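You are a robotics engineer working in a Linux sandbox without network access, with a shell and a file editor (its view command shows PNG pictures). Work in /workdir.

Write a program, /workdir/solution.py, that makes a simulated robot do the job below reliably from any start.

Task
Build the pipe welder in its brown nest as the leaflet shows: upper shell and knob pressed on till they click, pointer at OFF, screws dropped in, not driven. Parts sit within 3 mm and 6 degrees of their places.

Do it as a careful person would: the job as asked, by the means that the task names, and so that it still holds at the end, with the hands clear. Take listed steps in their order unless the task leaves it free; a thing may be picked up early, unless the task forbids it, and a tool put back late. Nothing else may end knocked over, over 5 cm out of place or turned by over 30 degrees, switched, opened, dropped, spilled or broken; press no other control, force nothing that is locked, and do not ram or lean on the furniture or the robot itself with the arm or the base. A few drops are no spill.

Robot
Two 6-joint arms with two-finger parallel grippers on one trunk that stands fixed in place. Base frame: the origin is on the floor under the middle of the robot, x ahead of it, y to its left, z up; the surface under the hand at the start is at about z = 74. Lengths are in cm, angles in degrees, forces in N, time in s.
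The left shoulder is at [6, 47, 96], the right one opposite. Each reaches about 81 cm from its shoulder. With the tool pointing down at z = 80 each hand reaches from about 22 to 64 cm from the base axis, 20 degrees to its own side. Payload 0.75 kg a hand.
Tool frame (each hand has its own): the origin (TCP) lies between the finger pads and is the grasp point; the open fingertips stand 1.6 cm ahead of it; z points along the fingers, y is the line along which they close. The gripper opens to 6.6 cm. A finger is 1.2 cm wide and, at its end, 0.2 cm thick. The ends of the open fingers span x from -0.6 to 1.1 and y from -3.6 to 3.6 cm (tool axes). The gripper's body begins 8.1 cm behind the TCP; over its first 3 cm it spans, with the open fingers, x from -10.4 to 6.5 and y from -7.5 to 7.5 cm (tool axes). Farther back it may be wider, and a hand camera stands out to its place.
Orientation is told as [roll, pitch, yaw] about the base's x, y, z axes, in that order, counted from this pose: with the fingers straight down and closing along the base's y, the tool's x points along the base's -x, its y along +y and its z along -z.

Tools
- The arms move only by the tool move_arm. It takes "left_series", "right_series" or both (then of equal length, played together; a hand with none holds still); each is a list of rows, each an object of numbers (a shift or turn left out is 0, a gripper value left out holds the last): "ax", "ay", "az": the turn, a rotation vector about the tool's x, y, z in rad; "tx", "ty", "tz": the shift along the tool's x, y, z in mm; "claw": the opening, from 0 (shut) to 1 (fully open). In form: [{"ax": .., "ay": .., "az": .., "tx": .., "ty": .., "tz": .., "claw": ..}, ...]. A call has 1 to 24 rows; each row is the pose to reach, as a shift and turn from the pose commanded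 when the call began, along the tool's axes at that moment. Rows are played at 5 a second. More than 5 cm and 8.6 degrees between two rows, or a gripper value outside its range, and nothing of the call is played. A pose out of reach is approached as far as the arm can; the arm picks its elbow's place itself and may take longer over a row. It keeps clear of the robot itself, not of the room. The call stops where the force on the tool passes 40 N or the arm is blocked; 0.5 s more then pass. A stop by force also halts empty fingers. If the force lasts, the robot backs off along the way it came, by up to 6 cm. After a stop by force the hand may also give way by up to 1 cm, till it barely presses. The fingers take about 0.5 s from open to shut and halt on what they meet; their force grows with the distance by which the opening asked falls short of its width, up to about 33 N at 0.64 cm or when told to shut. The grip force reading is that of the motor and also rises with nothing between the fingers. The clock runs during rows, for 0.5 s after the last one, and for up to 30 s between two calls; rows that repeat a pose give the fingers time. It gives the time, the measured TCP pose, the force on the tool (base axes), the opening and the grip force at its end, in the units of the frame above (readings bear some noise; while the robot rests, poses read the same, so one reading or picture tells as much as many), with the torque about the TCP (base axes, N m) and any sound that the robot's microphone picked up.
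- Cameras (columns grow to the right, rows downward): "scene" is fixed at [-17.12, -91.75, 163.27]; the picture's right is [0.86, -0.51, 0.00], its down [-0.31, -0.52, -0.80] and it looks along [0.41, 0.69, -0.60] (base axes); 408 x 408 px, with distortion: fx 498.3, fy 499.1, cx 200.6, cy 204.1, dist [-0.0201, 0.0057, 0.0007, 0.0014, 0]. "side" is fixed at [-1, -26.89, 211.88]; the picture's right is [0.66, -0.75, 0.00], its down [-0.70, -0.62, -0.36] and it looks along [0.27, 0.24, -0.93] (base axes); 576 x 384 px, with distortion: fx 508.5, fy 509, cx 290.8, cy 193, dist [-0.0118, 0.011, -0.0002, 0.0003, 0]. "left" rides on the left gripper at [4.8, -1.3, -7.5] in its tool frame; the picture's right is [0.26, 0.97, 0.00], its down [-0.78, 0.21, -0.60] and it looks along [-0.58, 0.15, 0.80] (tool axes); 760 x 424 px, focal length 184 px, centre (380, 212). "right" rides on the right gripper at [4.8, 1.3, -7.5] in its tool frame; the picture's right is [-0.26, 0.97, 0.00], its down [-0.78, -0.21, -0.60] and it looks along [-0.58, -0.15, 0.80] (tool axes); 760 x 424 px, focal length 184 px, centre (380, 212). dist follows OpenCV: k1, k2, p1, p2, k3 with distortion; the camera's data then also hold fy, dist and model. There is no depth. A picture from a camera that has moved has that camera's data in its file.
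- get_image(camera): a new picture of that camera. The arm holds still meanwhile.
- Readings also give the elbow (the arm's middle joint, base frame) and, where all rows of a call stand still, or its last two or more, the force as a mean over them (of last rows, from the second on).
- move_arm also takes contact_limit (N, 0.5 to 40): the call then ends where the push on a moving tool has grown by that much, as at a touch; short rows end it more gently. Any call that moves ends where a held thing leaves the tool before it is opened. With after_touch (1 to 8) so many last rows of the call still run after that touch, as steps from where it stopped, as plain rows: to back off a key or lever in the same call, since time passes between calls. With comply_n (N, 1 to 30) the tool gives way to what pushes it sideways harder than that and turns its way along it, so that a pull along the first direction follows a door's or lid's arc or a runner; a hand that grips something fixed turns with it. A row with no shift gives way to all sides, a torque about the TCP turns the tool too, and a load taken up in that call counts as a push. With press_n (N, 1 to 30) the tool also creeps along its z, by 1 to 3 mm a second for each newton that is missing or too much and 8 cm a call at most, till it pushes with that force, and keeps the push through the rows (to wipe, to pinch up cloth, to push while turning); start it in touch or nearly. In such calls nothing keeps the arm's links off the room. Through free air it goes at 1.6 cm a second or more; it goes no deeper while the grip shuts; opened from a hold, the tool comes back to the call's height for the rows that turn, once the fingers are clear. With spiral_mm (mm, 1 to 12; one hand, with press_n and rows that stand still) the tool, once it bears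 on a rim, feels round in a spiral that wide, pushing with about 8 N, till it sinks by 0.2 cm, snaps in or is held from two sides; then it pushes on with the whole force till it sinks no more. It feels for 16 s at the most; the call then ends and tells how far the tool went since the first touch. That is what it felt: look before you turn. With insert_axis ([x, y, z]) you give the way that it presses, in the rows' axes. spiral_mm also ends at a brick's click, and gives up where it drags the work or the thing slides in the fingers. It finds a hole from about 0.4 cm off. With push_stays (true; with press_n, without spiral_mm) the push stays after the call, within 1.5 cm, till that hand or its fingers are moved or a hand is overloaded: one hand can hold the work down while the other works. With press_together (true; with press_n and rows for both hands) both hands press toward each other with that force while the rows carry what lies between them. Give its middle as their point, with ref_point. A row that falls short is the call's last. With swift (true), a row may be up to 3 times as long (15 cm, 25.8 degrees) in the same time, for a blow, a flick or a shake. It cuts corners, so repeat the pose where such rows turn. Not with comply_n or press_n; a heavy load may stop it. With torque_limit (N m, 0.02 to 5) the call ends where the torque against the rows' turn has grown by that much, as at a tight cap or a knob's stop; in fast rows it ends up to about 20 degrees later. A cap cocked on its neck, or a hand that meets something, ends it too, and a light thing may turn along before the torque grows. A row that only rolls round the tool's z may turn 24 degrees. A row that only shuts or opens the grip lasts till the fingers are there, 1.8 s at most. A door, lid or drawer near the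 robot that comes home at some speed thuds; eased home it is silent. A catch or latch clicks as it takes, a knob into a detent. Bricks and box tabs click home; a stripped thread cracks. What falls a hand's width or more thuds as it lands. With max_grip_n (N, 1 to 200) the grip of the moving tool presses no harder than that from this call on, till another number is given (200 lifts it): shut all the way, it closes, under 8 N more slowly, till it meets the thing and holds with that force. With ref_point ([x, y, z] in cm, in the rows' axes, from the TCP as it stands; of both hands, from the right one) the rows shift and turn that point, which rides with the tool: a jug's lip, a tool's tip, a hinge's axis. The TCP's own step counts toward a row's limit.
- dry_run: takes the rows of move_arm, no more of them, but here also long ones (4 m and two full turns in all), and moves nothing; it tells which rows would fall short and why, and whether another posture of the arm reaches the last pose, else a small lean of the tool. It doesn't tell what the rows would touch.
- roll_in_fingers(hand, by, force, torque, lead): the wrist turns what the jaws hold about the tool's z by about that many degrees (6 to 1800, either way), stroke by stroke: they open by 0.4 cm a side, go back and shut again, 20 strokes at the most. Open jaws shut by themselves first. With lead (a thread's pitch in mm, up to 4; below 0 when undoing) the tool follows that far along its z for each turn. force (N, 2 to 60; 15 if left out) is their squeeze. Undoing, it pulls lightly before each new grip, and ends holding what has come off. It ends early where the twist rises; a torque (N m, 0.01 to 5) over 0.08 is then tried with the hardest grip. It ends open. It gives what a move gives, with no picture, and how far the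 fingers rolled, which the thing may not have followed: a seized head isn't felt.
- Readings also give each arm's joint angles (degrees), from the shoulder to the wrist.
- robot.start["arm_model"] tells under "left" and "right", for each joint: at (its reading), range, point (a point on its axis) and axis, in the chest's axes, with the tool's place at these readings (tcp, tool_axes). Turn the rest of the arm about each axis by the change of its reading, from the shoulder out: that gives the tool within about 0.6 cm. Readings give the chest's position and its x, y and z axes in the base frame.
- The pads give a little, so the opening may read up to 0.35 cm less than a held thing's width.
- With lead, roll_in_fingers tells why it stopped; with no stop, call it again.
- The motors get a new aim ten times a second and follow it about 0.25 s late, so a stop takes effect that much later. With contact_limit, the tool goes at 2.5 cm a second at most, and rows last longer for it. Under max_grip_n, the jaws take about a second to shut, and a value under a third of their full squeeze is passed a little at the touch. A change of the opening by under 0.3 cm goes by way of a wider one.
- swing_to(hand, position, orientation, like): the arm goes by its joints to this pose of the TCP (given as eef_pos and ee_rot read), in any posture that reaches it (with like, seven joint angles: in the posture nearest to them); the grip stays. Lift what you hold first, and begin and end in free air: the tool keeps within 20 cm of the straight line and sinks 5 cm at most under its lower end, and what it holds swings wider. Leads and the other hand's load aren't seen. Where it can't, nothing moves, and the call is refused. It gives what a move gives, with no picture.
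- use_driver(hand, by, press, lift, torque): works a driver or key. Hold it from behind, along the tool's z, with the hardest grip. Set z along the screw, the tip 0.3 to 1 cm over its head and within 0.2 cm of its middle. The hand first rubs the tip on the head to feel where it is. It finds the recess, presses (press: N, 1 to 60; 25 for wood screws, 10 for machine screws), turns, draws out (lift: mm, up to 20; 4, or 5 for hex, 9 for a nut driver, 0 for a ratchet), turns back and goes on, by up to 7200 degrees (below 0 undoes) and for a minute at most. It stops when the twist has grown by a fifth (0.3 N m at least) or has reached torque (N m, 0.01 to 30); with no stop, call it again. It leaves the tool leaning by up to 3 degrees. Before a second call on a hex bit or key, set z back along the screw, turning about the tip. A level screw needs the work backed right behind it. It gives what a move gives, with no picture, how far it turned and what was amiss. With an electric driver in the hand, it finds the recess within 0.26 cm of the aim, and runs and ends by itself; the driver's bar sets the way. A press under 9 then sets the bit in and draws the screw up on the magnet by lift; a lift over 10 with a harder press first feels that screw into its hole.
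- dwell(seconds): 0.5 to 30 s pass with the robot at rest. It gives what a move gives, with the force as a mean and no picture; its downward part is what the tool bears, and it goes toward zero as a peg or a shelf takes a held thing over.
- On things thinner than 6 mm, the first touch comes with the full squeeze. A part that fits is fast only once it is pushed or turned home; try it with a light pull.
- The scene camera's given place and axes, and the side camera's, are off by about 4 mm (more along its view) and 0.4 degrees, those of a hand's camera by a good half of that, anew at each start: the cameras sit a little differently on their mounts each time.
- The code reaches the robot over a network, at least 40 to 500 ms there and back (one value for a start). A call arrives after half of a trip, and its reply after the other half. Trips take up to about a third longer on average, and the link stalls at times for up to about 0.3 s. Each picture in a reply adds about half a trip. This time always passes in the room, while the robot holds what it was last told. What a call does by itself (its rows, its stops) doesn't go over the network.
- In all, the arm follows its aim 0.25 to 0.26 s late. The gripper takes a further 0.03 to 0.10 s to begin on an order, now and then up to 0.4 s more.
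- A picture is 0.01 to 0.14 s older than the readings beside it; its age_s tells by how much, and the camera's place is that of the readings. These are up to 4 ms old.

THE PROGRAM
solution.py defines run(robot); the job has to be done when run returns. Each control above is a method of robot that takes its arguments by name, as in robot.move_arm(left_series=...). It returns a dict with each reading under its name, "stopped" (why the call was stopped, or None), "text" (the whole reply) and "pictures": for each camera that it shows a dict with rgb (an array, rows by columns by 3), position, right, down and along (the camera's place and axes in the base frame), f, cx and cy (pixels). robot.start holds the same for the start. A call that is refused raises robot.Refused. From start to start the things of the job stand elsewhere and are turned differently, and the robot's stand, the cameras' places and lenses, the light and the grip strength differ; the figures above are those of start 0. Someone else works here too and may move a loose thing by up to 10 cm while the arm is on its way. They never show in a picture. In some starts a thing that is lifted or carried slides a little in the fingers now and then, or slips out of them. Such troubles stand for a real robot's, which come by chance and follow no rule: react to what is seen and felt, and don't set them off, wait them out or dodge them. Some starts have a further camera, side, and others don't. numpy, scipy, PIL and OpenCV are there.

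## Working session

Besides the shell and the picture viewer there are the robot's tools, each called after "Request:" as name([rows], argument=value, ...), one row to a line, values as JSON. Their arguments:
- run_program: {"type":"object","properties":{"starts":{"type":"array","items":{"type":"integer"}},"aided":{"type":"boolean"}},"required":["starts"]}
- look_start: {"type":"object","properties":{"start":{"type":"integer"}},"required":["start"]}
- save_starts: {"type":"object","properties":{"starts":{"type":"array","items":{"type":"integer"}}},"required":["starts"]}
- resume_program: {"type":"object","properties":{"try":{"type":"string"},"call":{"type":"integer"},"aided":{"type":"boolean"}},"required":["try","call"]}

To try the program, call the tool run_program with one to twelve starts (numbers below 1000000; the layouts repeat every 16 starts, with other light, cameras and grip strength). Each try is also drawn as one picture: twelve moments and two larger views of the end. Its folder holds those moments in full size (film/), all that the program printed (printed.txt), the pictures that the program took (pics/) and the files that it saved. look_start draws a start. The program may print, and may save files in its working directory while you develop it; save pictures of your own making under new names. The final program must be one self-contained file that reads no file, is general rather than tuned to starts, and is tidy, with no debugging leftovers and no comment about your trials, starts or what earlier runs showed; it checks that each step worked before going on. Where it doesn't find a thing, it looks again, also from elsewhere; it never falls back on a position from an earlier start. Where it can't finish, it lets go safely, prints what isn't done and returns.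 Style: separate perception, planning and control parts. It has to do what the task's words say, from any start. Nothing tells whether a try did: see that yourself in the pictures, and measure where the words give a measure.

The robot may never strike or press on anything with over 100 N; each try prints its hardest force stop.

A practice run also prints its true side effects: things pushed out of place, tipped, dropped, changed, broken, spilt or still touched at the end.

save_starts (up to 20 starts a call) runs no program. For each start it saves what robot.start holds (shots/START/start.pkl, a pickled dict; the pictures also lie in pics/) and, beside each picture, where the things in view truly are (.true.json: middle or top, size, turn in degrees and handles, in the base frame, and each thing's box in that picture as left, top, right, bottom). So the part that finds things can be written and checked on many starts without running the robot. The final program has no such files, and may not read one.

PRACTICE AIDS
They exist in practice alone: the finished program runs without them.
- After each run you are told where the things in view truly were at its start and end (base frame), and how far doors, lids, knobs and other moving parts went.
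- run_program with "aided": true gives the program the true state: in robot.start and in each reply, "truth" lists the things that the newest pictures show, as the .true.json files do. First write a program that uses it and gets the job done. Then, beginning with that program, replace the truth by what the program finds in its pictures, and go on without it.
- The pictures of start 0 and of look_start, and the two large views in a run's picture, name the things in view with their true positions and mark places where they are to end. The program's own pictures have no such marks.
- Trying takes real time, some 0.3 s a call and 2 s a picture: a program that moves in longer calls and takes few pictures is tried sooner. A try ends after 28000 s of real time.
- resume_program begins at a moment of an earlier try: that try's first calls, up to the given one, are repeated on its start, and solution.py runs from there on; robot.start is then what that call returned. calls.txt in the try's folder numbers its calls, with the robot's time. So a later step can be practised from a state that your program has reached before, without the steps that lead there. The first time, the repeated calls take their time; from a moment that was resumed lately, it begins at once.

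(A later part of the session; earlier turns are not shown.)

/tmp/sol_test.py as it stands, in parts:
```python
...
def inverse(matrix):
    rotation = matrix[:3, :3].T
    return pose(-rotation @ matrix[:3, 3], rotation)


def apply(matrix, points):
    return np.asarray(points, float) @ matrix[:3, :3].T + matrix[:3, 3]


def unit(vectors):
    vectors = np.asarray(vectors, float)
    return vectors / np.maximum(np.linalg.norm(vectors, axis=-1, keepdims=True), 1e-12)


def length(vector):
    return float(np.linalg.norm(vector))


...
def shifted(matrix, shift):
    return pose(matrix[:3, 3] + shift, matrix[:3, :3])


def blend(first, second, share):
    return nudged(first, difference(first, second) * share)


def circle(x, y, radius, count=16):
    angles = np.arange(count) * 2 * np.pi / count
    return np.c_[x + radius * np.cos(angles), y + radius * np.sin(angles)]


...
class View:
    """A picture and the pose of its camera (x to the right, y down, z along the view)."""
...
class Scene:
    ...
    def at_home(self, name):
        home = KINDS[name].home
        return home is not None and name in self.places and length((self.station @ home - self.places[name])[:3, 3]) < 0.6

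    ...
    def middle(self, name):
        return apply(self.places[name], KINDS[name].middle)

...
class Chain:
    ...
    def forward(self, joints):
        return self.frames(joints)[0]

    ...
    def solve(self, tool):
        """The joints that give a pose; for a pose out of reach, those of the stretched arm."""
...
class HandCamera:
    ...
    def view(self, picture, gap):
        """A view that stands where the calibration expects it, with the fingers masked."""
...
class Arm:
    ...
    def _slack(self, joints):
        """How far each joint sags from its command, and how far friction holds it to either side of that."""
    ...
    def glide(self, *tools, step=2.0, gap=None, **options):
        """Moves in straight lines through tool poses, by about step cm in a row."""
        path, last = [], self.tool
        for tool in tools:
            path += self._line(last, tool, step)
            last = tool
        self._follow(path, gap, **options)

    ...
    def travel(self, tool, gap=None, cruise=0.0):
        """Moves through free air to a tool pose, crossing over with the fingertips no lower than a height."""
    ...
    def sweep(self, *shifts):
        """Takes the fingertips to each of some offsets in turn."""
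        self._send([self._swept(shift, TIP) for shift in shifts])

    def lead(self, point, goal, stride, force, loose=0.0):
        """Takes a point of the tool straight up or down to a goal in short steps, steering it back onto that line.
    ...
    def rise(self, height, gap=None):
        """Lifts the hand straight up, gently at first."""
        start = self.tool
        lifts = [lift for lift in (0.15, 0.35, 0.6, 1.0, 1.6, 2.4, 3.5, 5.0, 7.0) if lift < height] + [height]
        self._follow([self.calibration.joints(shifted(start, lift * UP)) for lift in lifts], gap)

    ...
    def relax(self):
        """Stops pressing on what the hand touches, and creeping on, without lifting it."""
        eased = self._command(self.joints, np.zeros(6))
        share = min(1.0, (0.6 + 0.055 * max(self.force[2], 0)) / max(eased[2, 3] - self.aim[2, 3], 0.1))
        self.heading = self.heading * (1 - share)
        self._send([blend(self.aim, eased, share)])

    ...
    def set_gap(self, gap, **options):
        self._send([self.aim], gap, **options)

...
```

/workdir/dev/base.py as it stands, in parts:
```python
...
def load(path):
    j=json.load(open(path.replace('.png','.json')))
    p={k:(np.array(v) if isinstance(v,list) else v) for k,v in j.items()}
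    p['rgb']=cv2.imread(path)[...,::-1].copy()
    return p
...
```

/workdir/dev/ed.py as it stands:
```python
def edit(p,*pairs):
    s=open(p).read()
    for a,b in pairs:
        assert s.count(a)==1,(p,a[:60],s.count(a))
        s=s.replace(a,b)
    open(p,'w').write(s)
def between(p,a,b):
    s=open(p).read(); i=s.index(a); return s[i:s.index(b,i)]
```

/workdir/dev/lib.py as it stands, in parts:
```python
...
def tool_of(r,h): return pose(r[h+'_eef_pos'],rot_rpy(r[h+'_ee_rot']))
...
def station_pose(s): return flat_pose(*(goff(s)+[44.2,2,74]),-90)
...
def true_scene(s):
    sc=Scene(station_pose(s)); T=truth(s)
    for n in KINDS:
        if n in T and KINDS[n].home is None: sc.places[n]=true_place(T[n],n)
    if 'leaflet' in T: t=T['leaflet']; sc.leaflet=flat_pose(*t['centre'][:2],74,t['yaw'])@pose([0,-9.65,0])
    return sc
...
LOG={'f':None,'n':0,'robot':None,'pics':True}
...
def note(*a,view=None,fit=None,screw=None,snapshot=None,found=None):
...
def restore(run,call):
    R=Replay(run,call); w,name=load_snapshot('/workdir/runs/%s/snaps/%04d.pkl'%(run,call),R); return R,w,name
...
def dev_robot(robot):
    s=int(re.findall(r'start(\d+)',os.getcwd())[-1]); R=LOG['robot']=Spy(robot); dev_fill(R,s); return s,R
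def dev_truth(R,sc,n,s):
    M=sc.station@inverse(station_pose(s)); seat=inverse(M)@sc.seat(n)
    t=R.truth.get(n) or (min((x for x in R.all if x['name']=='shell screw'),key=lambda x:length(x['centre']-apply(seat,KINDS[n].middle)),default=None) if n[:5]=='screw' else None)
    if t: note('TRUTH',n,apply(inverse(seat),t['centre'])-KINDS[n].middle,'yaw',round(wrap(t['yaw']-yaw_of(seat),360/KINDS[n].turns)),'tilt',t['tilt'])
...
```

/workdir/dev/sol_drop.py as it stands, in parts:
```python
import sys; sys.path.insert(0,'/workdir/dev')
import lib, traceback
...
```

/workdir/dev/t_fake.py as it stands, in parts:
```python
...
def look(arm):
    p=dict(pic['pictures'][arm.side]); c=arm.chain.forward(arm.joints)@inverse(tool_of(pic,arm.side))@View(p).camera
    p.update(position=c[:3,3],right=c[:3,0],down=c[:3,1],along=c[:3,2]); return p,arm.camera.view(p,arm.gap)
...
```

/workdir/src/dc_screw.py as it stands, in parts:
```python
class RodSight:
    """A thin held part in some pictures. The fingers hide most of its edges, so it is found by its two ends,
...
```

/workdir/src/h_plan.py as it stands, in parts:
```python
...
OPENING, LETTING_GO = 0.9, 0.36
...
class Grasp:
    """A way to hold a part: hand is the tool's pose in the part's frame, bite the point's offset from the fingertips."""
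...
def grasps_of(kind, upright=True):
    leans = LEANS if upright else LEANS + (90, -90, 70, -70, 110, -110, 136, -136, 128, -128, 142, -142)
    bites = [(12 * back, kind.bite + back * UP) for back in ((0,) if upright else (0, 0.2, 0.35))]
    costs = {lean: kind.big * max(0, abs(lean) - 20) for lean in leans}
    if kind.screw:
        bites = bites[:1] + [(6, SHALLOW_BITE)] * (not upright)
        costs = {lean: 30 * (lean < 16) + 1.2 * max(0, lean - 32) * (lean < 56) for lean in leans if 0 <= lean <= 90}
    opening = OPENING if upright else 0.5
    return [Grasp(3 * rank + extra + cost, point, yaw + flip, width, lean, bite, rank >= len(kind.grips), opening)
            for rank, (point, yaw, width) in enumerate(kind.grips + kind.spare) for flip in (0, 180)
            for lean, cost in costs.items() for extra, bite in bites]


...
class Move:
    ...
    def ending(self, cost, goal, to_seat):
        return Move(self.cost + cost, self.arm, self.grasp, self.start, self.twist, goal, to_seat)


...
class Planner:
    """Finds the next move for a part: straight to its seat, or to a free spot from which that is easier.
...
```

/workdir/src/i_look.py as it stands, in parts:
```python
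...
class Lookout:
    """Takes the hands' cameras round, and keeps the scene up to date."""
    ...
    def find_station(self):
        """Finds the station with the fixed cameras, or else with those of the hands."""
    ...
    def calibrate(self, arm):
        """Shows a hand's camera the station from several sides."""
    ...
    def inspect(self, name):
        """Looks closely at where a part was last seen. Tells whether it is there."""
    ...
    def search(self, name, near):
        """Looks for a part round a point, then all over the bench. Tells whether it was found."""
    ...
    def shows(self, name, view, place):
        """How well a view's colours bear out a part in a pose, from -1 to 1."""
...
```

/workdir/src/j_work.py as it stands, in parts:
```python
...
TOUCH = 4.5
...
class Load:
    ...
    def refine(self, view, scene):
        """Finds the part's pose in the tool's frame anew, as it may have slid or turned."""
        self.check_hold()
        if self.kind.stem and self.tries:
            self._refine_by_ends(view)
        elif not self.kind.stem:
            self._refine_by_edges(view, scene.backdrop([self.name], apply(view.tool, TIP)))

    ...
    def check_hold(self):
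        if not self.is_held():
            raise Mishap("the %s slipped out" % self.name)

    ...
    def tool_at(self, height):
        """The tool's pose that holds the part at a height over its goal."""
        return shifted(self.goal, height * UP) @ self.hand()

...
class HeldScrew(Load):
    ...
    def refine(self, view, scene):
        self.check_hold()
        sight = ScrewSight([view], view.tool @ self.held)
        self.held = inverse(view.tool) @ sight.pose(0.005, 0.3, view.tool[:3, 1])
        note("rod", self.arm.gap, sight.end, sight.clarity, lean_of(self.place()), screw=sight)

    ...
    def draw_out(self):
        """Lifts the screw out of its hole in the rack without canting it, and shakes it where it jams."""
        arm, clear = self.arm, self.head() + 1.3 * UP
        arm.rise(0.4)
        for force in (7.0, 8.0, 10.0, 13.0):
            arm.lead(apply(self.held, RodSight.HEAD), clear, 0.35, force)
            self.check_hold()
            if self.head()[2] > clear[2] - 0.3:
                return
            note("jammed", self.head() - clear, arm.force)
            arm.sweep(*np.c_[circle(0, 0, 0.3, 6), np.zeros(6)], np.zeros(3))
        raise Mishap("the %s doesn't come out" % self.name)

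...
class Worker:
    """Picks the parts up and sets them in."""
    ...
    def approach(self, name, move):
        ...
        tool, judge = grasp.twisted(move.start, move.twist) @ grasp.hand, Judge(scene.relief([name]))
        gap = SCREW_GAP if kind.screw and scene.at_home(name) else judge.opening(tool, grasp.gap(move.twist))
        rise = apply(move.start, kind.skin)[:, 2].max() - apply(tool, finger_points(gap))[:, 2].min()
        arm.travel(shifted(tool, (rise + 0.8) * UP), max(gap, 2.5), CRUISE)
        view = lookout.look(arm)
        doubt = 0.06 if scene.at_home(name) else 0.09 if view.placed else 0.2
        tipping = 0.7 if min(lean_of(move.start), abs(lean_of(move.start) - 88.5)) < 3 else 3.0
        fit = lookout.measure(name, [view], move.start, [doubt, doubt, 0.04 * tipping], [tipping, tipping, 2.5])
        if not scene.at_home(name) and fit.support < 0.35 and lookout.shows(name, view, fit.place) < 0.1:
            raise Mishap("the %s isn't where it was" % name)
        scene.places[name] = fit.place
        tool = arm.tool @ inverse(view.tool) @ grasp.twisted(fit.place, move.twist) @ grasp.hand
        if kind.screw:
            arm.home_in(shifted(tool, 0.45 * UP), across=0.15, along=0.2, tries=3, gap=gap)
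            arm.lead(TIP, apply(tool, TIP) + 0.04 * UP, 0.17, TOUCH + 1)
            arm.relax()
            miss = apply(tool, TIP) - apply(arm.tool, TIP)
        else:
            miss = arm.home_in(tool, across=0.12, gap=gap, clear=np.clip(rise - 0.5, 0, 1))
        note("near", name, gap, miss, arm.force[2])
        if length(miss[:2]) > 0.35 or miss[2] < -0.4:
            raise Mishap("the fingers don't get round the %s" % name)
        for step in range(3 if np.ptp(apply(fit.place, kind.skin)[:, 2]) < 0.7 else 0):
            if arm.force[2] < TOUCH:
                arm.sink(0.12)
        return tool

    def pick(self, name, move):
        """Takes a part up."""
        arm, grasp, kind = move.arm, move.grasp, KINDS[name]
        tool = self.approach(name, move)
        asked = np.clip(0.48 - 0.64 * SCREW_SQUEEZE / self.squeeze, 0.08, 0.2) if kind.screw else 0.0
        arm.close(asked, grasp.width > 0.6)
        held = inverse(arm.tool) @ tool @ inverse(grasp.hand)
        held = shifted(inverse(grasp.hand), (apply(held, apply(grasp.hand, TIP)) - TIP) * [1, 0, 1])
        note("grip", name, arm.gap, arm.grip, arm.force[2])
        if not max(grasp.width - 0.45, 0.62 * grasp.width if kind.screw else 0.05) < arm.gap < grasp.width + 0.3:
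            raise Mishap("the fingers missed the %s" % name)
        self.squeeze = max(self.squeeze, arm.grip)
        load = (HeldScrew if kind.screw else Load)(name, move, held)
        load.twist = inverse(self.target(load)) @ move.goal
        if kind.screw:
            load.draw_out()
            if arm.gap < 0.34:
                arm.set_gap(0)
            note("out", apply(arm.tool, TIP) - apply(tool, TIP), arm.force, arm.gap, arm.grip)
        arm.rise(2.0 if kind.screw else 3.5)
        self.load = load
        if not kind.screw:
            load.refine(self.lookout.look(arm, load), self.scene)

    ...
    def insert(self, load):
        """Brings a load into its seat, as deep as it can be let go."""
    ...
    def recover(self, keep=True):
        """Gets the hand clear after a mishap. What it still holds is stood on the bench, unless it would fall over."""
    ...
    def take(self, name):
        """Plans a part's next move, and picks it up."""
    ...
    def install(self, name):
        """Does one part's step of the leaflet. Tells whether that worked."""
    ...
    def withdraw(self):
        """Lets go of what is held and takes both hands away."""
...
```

```bash
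cd /workdir; cat > /tmp/e2.py <<'EOF'
import sys; sys.path.insert(0,'/workdir/dev')
from ed import *
edit('/workdir/src/j_work.py',
('''        if not scene.at_home(name) and fit.support < 0.35 and lookout.shows(name, view, fit.place) < 0.1:
''','''        if not (kind.screw or scene.at_home(name)) and fit.support < 0.35 and lookout.shows(name, view, fit.place) < 0.1:
'''),
('''            arm.lead(TIP, apply(tool, TIP) + 0.04 * UP, 0.17, TOUCH + 1)
            arm.relax()
''','''            arm.lead(TIP, apply(tool, TIP) + 0.04 * UP, 0.17, TOUCH + 1)
            arm.relax()
            if apply(arm.tool, TIP)[2] > apply(tool, TIP)[2] + 0.14:
                arm.lead(TIP, apply(tool, TIP) + 0.04 * UP, 0.17, TOUCH + 1)
'''),
('''0.08, 0.2) if kind.screw else 0.0''','''0.08, 0.2) if kind.screw and not grasp.spare else 0.0'''),
('''        """Lifts the screw out of its hole in the rack without canting it, and shakes it where it jams."""''',
 '''        """Lifts the screw out of its hole in the rack without canting it. Where it jams, it is gripped harder."""'''),
('''        for force in (7.0, 8.0, 10.0, 13.0):
''','''        for force in (7.0, 12.0, 18.0, 24.0):
'''),
('''            arm.sweep(*np.c_[circle(0, 0, 0.3, 6), np.zeros(6)], np.zeros(3))
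''','''            arm.set_gap(0)
'''))
edit('/workdir/src/h_plan.py',
('''    opening = OPENING if upright else 0.5
    return [Grasp(3 * rank + extra''','''    opening, step = OPENING if upright else 0.5, 14 if kind.screw else 3
    return [Grasp(step * rank + extra'''))
EOF
python /tmp/e2.py
cat > dev/sol_exp.py <<'EOF'
import sys; sys.path.insert(0,'/workdir/dev')
import lib, traceback, random
from lib import *
lib.ATTEMPTS=6
LIMIT=770
class Late(BaseException): pass
class Done(Exception): pass
def nearest(R,p):
    return min((x for x in R.all if x['name']=='shell screw'),key=lambda x:length(x['centre']-p),default=None)
def closings(s,R,k):
    sc=k.scene; w=Worker(k); rng=random.Random(s); names=['screw %d'%i for i in range(1,6)]; M=sc.station@inverse(station_pose(s))
    close=Arm.close; ctx={}
    def many(arm,asked,gently):
        if not ctx: return close(arm,asked,gently)
        home=apply(inverse(M),sc.middle(ctx['name'])); vs=[0,1,2,3,0,2]; rng.shuffle(vs)
        for v in vs[:5]:
            a=nearest(R,home); tip=apply(arm.tool,TIP)
            if v==0: arm.set_gap(asked)
            if v==1: arm.set_gap(asked,max_grip_n=5); arm.set_gap(asked,max_grip_n=200)
            if v==2: arm.set_gap(0.56); arm.set_gap(asked)
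            if v==3: arm.set_gap(0.33)
            b=nearest(R,home); T=arm.tool; y=unit(T[:3,1]*[1,1,0]); x=np.cross(y,UP); x=x*np.sign(x@T[:3,2]); B=np.array([x,y,UP])
            d=B@(np.array(b['centre'])-a['centre']); head=apply(sc.places[ctx['name']],RodSight.HEAD); hit=length((np.array(b['centre'])-ctx['c0'])[:2])>0.17
            note('CLOSE',v,arm.side,ctx['lean'],apply(inverse(T),head)-TIP,d,B@(apply(T,TIP)-tip),b['tilt'],arm.gap,arm.grip,'HIT' if hit else '-')
            if hit: ctx.clear(); return
            arm.set_gap(1.6)
            if rng.random()<0.5: arm.sweep(rng.uniform(-.15,.15)*x+rng.uniform(-.12,.12)*y)
        raise Done()
    Arm.close=many
    while names:
        if LOG['clock']>LIMIT: raise Late()
        name=rng.choice(names); home=sc.places[name]=sc.station@KINDS[name].home; P=Planner(sc,k.arms,name); lean=rng.choice((16,24,32,32))
        bite=KINDS[name].bite+[rng.choice((-.15,0,0,.2)),0,rng.choice((0,0,-.3))]
        arms=sorted(k.arms,key=lambda a:(a is not k.active)^(rng.random()<.15))
        g=Grasp(0,(0,0,2.56),0,0.55,lean,bite,False); move=next(filter(None,(P.pick(a,g,home) for a in arms)),None)
        if move is None: continue
        move=move.ending(0,home,False); c=nearest(R,apply(inverse(M),sc.middle(name)))
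        ctx.update(name=name,lean=lean)
        app=Worker.approach
        def approach(self,n,m):
            t=app(self,n,m); ctx['c0']=np.array(nearest(R,apply(inverse(M),sc.middle(name)))['centre']); return t
        Worker.approach=approach
        try:
            try: w.pick(name,move)
            finally: Worker.approach=app; hit=not ctx; ctx.clear()
        except Done: move.arm.rise(2.0); continue
        except Mishap as e: note('MISHAP',str(e)); w.upset=True
        if not hit: w.recover(); continue
        names.remove(name); w.failed=[]
        for attempt in range(4):
            if w.load is not None: break
            try:
                if w.upset: w.recover()
                if not k.inspect(name): break
                t=nearest(R,apply(inverse(M),sc.middle(name))); note('WEDGE',apply(M,t['centre'])-apply(home,KINDS[name].middle),t['tilt'],sc.middle(name)-apply(home,KINDS[name].middle))
                w.take(name)
            except Mishap as e: note('MISHAP',str(e)); w.upset=True
        note('UNWEDGED',w.load is not None)
        if w.load is not None:
            arm=w.load.arm; w.load.refine(k.look(arm,w.load),sc); arm.travel(shifted(arm.tool,[-6,0,0])); arm.set_gap(2); w.load=None; sc.places.pop(name)
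def drops(s,R,k):
    w=Worker(k); aim=Worker.aim_screw; bad=[]
    def dropping(self,load):
        if load.name not in LOG.setdefault('dropped',[]):
            LOG['dropped'].append(load.name); arm=load.arm; how=(s//2+len(LOG['dropped']))%3
            if how==1:
                aim(self,load); arm.glide(shifted(load.tool_at(load.kind.entry+.8),self.scene.station[:3,:3]@[random.choice((-1.2,1.2)),0,0]))
            if how==2:
                arm.travel(blend(arm.tool,load.tool_at(load.kind.entry+1.2),.6),None,CRUISE+2)
            note('DEVDROP',apply(inverse(self.scene.station),apply(arm.tool,TIP)))
            arm.set_gap(1.4); arm.set_gap(0.15); load.check_hold()
        return aim(self,load)
    Worker.aim_screw=dropping
    screws=['screw %d'%((s//2+i)%5+1) for i in range(5)]
    for n in ['lower shell','upper shell']+screws:
        try: ok=w.install(n)
        except Exception:
            note('CRASH',traceback.format_exc()); ok=False; w.upset=True
        dev_truth(R,k.scene,n,s); note('STEP',n,ok,'cpu',time.process_time())
        if not ok:
            w.withdraw()
            if n.endswith('shell'): break
def run(robot):
    s,R=dev_robot(robot); k=Lookout(R); k.find_station()
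    for arm in k.arms: k.calibrate(arm)
    T=true_scene(s%16); M=k.scene.station@inverse(T.station)
    k.scene.places.update({n:M@p for n,p in T.places.items()}); k.scene.leaflet=M@T.leaflet
    inner=lib.note
    def timed(*a,**kw):
        inner(*a,**kw)
        if a[0] in('ATTEMPT','TRY') and LOG['clock']>LIMIT: raise Late()
    lib.note=timed
    try: (drops if s%2 else closings)(s,R,k)
    except Late: print('late')
EOF
grep -n "def station_pose" -A4 dev/lib.py; grep -n "def truth" -A6 dev/lib.py;  grep -n "def goff" -A6 dev/lib.py; cat dev/t_fake.py; grep -n "def note" -A18 dev/lib.py
```

```text
82:def station_pose(s): return flat_pose(*(goff(s)+[44.2,2,74]),-90)
83-def views(s,name=None):
84-    T,res=pickle.load(open(f'/tmp/views{s}.pkl','rb')); return [v for n,h,v in res if name is None or n.startswith(name)]
85-def showfit(v,fit,s=1):
86-    p=apply(fit.place,fit.outline.points); return label(overlay(v,[(p[fit.weights<.4],(255,0,0)),(p[fit.weights>=.4],(0,0,255))],s),'%.2f %d'%(fit.support,fit.count))
46:def truth(s):
47-    T={}
48-    for f in glob.glob(f'/workdir/shots/{s%16}/pics/*.true.json'):
49-        for t in json.load(open(f))['things']: T[t['name']]=t
50-    return T
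51-def goff(s): return np.array(truth(s)['mica shield']['centre'])-[58.4,-33,76]
52-def startof(s): return pickle.load(open(f'/workdir/shots/{s}/start.pkl','rb'))
51:def goff(s): return np.array(truth(s)['mica shield']['centre'])-[58.4,-33,76]
52-def startof(s): return pickle.load(open(f'/workdir/shots/{s}/start.pkl','rb'))
53-def rot_rpy(rpy): return Rotation.from_euler('xyz',rpy,degrees=True).as_matrix()@np.diag([-1.,1,-1])
54-def tool_of(r,h): return pose(r[h+'_eef_pos'],rot_rpy(r[h+'_ee_rot']))
55-def data012(s): return pickle.load(open(f'/workdir/runs/012_start{s}/data.pkl','rb'))
56-def zoom(im,x0,x1,y0,y1,S,gamma=1.,step=10):
57-    """raw pixel crop with tick labels"""
from lib import *
import lib
LOG['f']=sys.stdout; LOG['pics']=False
R,w,name=restore('026_start42',int(sys.argv[1]))
pic=R.start
def send(arm,aims,gap=None,**o):
    arm.aim=aims[-1]; j=arm.chain.solve(arm.aim); sag,fr=arm._slack(j); arm.joints=j+sag-arm.heading*fr
    if gap is not None: arm.gap=max(gap,.45); arm.grip=12*(gap<.4)
    arm.force=np.array([0,0,2.])
    if w.load is not None and w.load.tries<5 and w.load.height()<1.9: arm.force[2]=5
Arm._send=send
def look(arm):
    p=dict(pic['pictures'][arm.side]); c=arm.chain.forward(arm.joints)@inverse(tool_of(pic,arm.side))@View(p).camera
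    p.update(position=c[:3,3],right=c[:3,0],down=c[:3,1],along=c[:3,2]); return p,arm.camera.view(p,arm.gap)
Arm.look=look
o=HeldScrew.landing
def landing(L):
    r=o(L); print('   aim',(r-L.goal)[:3,3],'tool lean %.1f'%tool_lean(L.tool_at(0)),'tip err',(L.tool_at(0)@L.held)[:3,3]-L.goal[:3,3]); return r
HeldScrew.landing=landing
lib.ATTEMPTS=1
print(w.install(name))
131:def note(*a,view=None,fit=None,screw=None,snapshot=None,found=None):
132-    LOG["found"]=found or LOG.get("found")
133-    if LOG['f'] is None: LOG['f']=open('log.txt','w')
134-    tag=''; im=None
135-    if snapshot is not None and LOG.get('record'):
136-        os.makedirs('snaps',exist_ok=True); _P(open('snaps/%04d.pkl'%LOG.get('calls',0),'wb')).dump(snapshot)
137-    if fit is not None and fit.count and LOG['pics']: im=fitpics(fit)[-1]
138-    if screw is not None and LOG['pics']:
139-        S=screw; im=crop(S.views[-1],apply(S.place,[0,0,1.1]),2.0,360,[([apply(S.place,S.HEAD)+S.head@S.axes,S.place[:3,3]+S.end@S.axes],(255,0,0))],.8)
140-    if im is not None:
141-        LOG['n']+=1; tag='#%d'%LOG['n']; os.makedirs('fits',exist_ok=True); cv2.imwrite('fits/%03d.jpg'%LOG['n'],label(im,tag+' '+' '.join(map(_fmt,a[:3])))[...,::-1])
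142-    print('%d c%d'%(LOG.get('clock',0),LOG.get('calls',0)),*map(_fmt,a),tag,file=LOG['f'],flush=True)
143-class Spy:
144-    """robot wrapper that keeps the clock and the truth, and records the replies"""
145-    def __init__(s,r): s.r=r; s.start=r.start; s.Refused=r.Refused; s.truth={}; s.all=[]; s.rec=open('replies.pkl','wb'); pickle.dump(('start',{},dict(r.start)),s.rec); LOG['record']=True
146-    def __getattr__(s,k):
147-        f=getattr(s.r,k)
148-        def g(*a,**kw):
149-            try: o=f(*a,**kw)
```

```bash
cd /workdir/dev; grep "ATTEMPT screw 1" ../runs/032_start65/log.txt; cat > /tmp/t_fx.py <<'EOF'
import sys; sys.path.insert(0,'/workdir/dev')
from lib import *
import lib, random
LOG['f']=sys.stdout; LOG['pics']=False
call=int(re.search(r'c(\d+) ATTEMPT screw 1',open('/workdir/runs/032_start65/log.txt').read())[1])
R,w,name=restore('032_start65',call)
pic=R.start; M=station_pose(65)@inverse(w.scene.station)
R.all=[{'name':'shell screw','centre':apply(M,w.scene.middle('screw %d'%i)),'tilt':0,'yaw':0} for i in range(1,6)]; LOG['clock']=0
def send(arm,aims,gap=None,**o):
    arm.aim=aims[-1]; j=arm.chain.solve(arm.aim); sag,fr=arm._slack(j); arm.joints=j+sag-arm.heading*fr; LOG['clock']+=6
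    if gap is not None: arm.gap=max(gap,.45); arm.grip=12*(gap<.4)
    if gap is not None and gap<.4 and random.random()<.1:
        for x in R.all: x['centre']=x['centre']+[.2,.1,0]
    arm.force=np.array([0,0,2.])
Arm._send=send
def look(arm):
    p=dict(pic['pictures'][arm.side]); c=arm.chain.forward(arm.joints)@inverse(tool_of(pic,arm.side))@View(p).camera
    p.update(position=c[:3,3],right=c[:3,0],down=c[:3,1],along=c[:3,2]); return p,arm.camera.view(p,arm.gap)
Arm.look=look
import sol_exp
try: sol_exp.closings(65,R,w.lookout)
except sol_exp.Late: print('late')
EOF
python /tmp/t_fx.py 2>&1 | cut -c1-150 | grep -v " look " | tail -50
```

```text
1102 c594 ATTEMPT screw 1 0 
114 c594 grip screw 4 0.45 12 2.00 
138 c594 out [0.04 -0.06 1.36] [0.00 0.00 2.00] 0.45 12 
144 c594 UNWEDGED True 
144 c594 rod 0.45 [0.05 0.17] 0.21 0.60 
162 c594 measure screw 1 0.02 41 [-0.0 0.0 0.0|-0.0 -0.0 -0.0] 
192 c594 near screw 1 1.60 [-0.02 -0.02 0.05] 2.00 
198 c594 CLOSE 0 right 32 [-0.41 -0.00 -0.61] [0.00 0.00 0.00] [0.00 0.00 0.00] 0 0.45 12 - 
216 c594 CLOSE 3 right 32 [-0.36 -0.04 -0.61] [0.00 0.00 0.00] [0.00 0.00 0.00] 0 0.45 12 - 
234 c594 CLOSE 2 right 32 [-0.36 -0.04 -0.61] [0.00 0.00 0.00] [0.00 0.00 0.00] 0 0.45 12 - 
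252 c594 CLOSE 1 right 32 [-0.36 -0.04 -0.61] [0.00 0.00 0.00] [0.00 0.00 0.00] 0 0.45 12 - 
270 c594 CLOSE 0 right 32 [-0.37 0.07 -0.61] [0.00 0.00 0.00] [0.00 0.00 0.00] 0 0.45 12 - 
294 c594 measure screw 3 0.04 40 [-0.0 -0.0 -0.0|0.0 -0.0 -0.0] 
324 c594 near screw 3 1.60 [-0.01 -0.02 0.05] 2.00 
336 c594 CLOSE 1 right 32 [-0.26 0.00 -0.61] [0.00 0.00 0.00] [0.00 0.00 0.00] 0 0.45 12 - 
354 c594 CLOSE 2 right 32 [-0.26 0.00 -0.61] [0.00 0.00 0.00] [0.00 0.00 0.00] 0 0.45 12 - 
366 c594 CLOSE 3 right 32 [-0.26 0.00 -0.61] [0.00 0.00 0.00] [0.00 0.00 0.00] 0 0.45 12 - 
384 c594 CLOSE 0 right 32 [-0.26 -0.06 -0.61] [0.00 0.00 0.00] [0.00 0.00 0.00] 0 0.45 12 - 
396 c594 CLOSE 0 right 32 [-0.26 -0.06 -0.61] [0.00 0.00 0.00] [0.00 0.00 0.00] 0 0.45 12 - 
414 c594 measure screw 2 0.02 39 [0.0 0.0 0.0|-0.0 0.0 0.0] 
444 c594 near screw 2 1.60 [-0.02 -0.02 0.06] 2.00 
456 c594 CLOSE 1 right 24 [-0.25 -0.00 -0.91] [0.00 0.00 0.00] [0.00 0.00 0.00] 0 0.45 12 HIT 
456 c594 grip screw 2 0.45 12 2.00 
480 c594 out [0.00 -0.00 1.34] [0.00 0.00 2.00] 0.45 12 
486 c594 UNWEDGED True 
486 c594 rod 0.45 [0.00 0.09] 0.20 0.21 
510 c594 measure screw 3 0.01 41 [0.0 0.0 0.0|-0.0 0.0 -0.0] 
540 c594 near screw 3 1.60 [-0.02 0.02 0.05] 2.00 
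552 c594 CLOSE 2 left 32 [-0.06 0.00 -0.61] [0.00 0.00 0.00] [0.00 0.00 0.00] 0 0.45 12 - 
570 c594 CLOSE 1 left 32 [-0.06 0.00 -0.61] [0.00 0.00 0.00] [0.00 0.00 0.00] 0 0.45 12 - 
582 c594 CLOSE 0 left 32 [-0.06 0.00 -0.61] [0.00 0.00 0.00] [0.00 0.00 0.00] 0 0.45 12 - 
594 c594 CLOSE 3 left 32 [-0.06 0.00 -0.61] [0.00 0.00 0.00] [0.00 0.00 0.00] 0 0.45 12 - 
612 c594 CLOSE 2 left 32 [-0.06 0.00 -0.61] [0.00 0.00 0.00] [0.00 0.00 0.00] 0 0.45 12 - 
636 c594 measure screw 5 0.04 40 [-0.0 -0.0 -0.0|0.0 -0.0 -0.0] 
666 c594 near screw 5 1.60 [-0.01 -0.02 0.06] 2.00 
672 c594 CLOSE 0 right 32 [-0.26 0.01 -0.61] [0.00 0.00 0.00] [0.00 0.00 0.00] 0 0.45 12 - 
684 c594 CLOSE 0 right 32 [-0.26 0.01 -0.61] [0.00 0.00 0.00] [0.00 0.00 0.00] 0 0.45 12 HIT 
684 c594 grip screw 5 0.45 12 2.00 
708 c594 out [0.00 -0.00 1.35] [0.00 0.00 2.00] 0.45 12 
714 c594 UNWEDGED True 
714 c594 rod 0.45 [0.07 0.15] 0.18 0.48 
732 c594 measure screw 3 0.04 39 [-0.0 0.1 0.0|-0.0 -0.0 -0.0] 
762 c594 near screw 3 1.60 [-0.02 -0.02 0.06] 2.00 
774 c594 CLOSE 2 right 16 [-0.39 -0.00 -0.61] [0.00 0.00 0.00] [0.00 0.00 0.00] 0 0.45 12 - 
792 c594 CLOSE 0 right 16 [-0.34 -0.10 -0.61] [0.00 0.00 0.00] [0.00 0.00 0.00] 0 0.45 12 - 
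810 c594 CLOSE 3 right 16 [-0.23 -0.02 -0.61] [0.00 0.00 0.00] [0.00 0.00 0.00] 0 0.45 12 HIT 
810 c594 grip screw 3 0.45 12 2.00 
834 c594 out [0.10 0.12 1.40] [0.00 0.00 2.00] 0.45 12 
840 c594 UNWEDGED True 
840 c594 rod 0.45 [0.00 0.04] 0.14 0.33 
late
```

```bash
cd /workdir; cp -r src bak/src_033; sed "s#^import lib, traceback#import os; os.environ['SRC']='/workdir/bak/src_033'\nimport lib, traceback#" dev/sol_exp.py > solution.py; head -5 solution.py
```

```text
import sys; sys.path.insert(0,'/workdir/dev')
import os; os.environ['SRC']='/workdir/bak/src_033'
import lib, traceback, random
from lib import *
lib.ATTEMPTS=6
```

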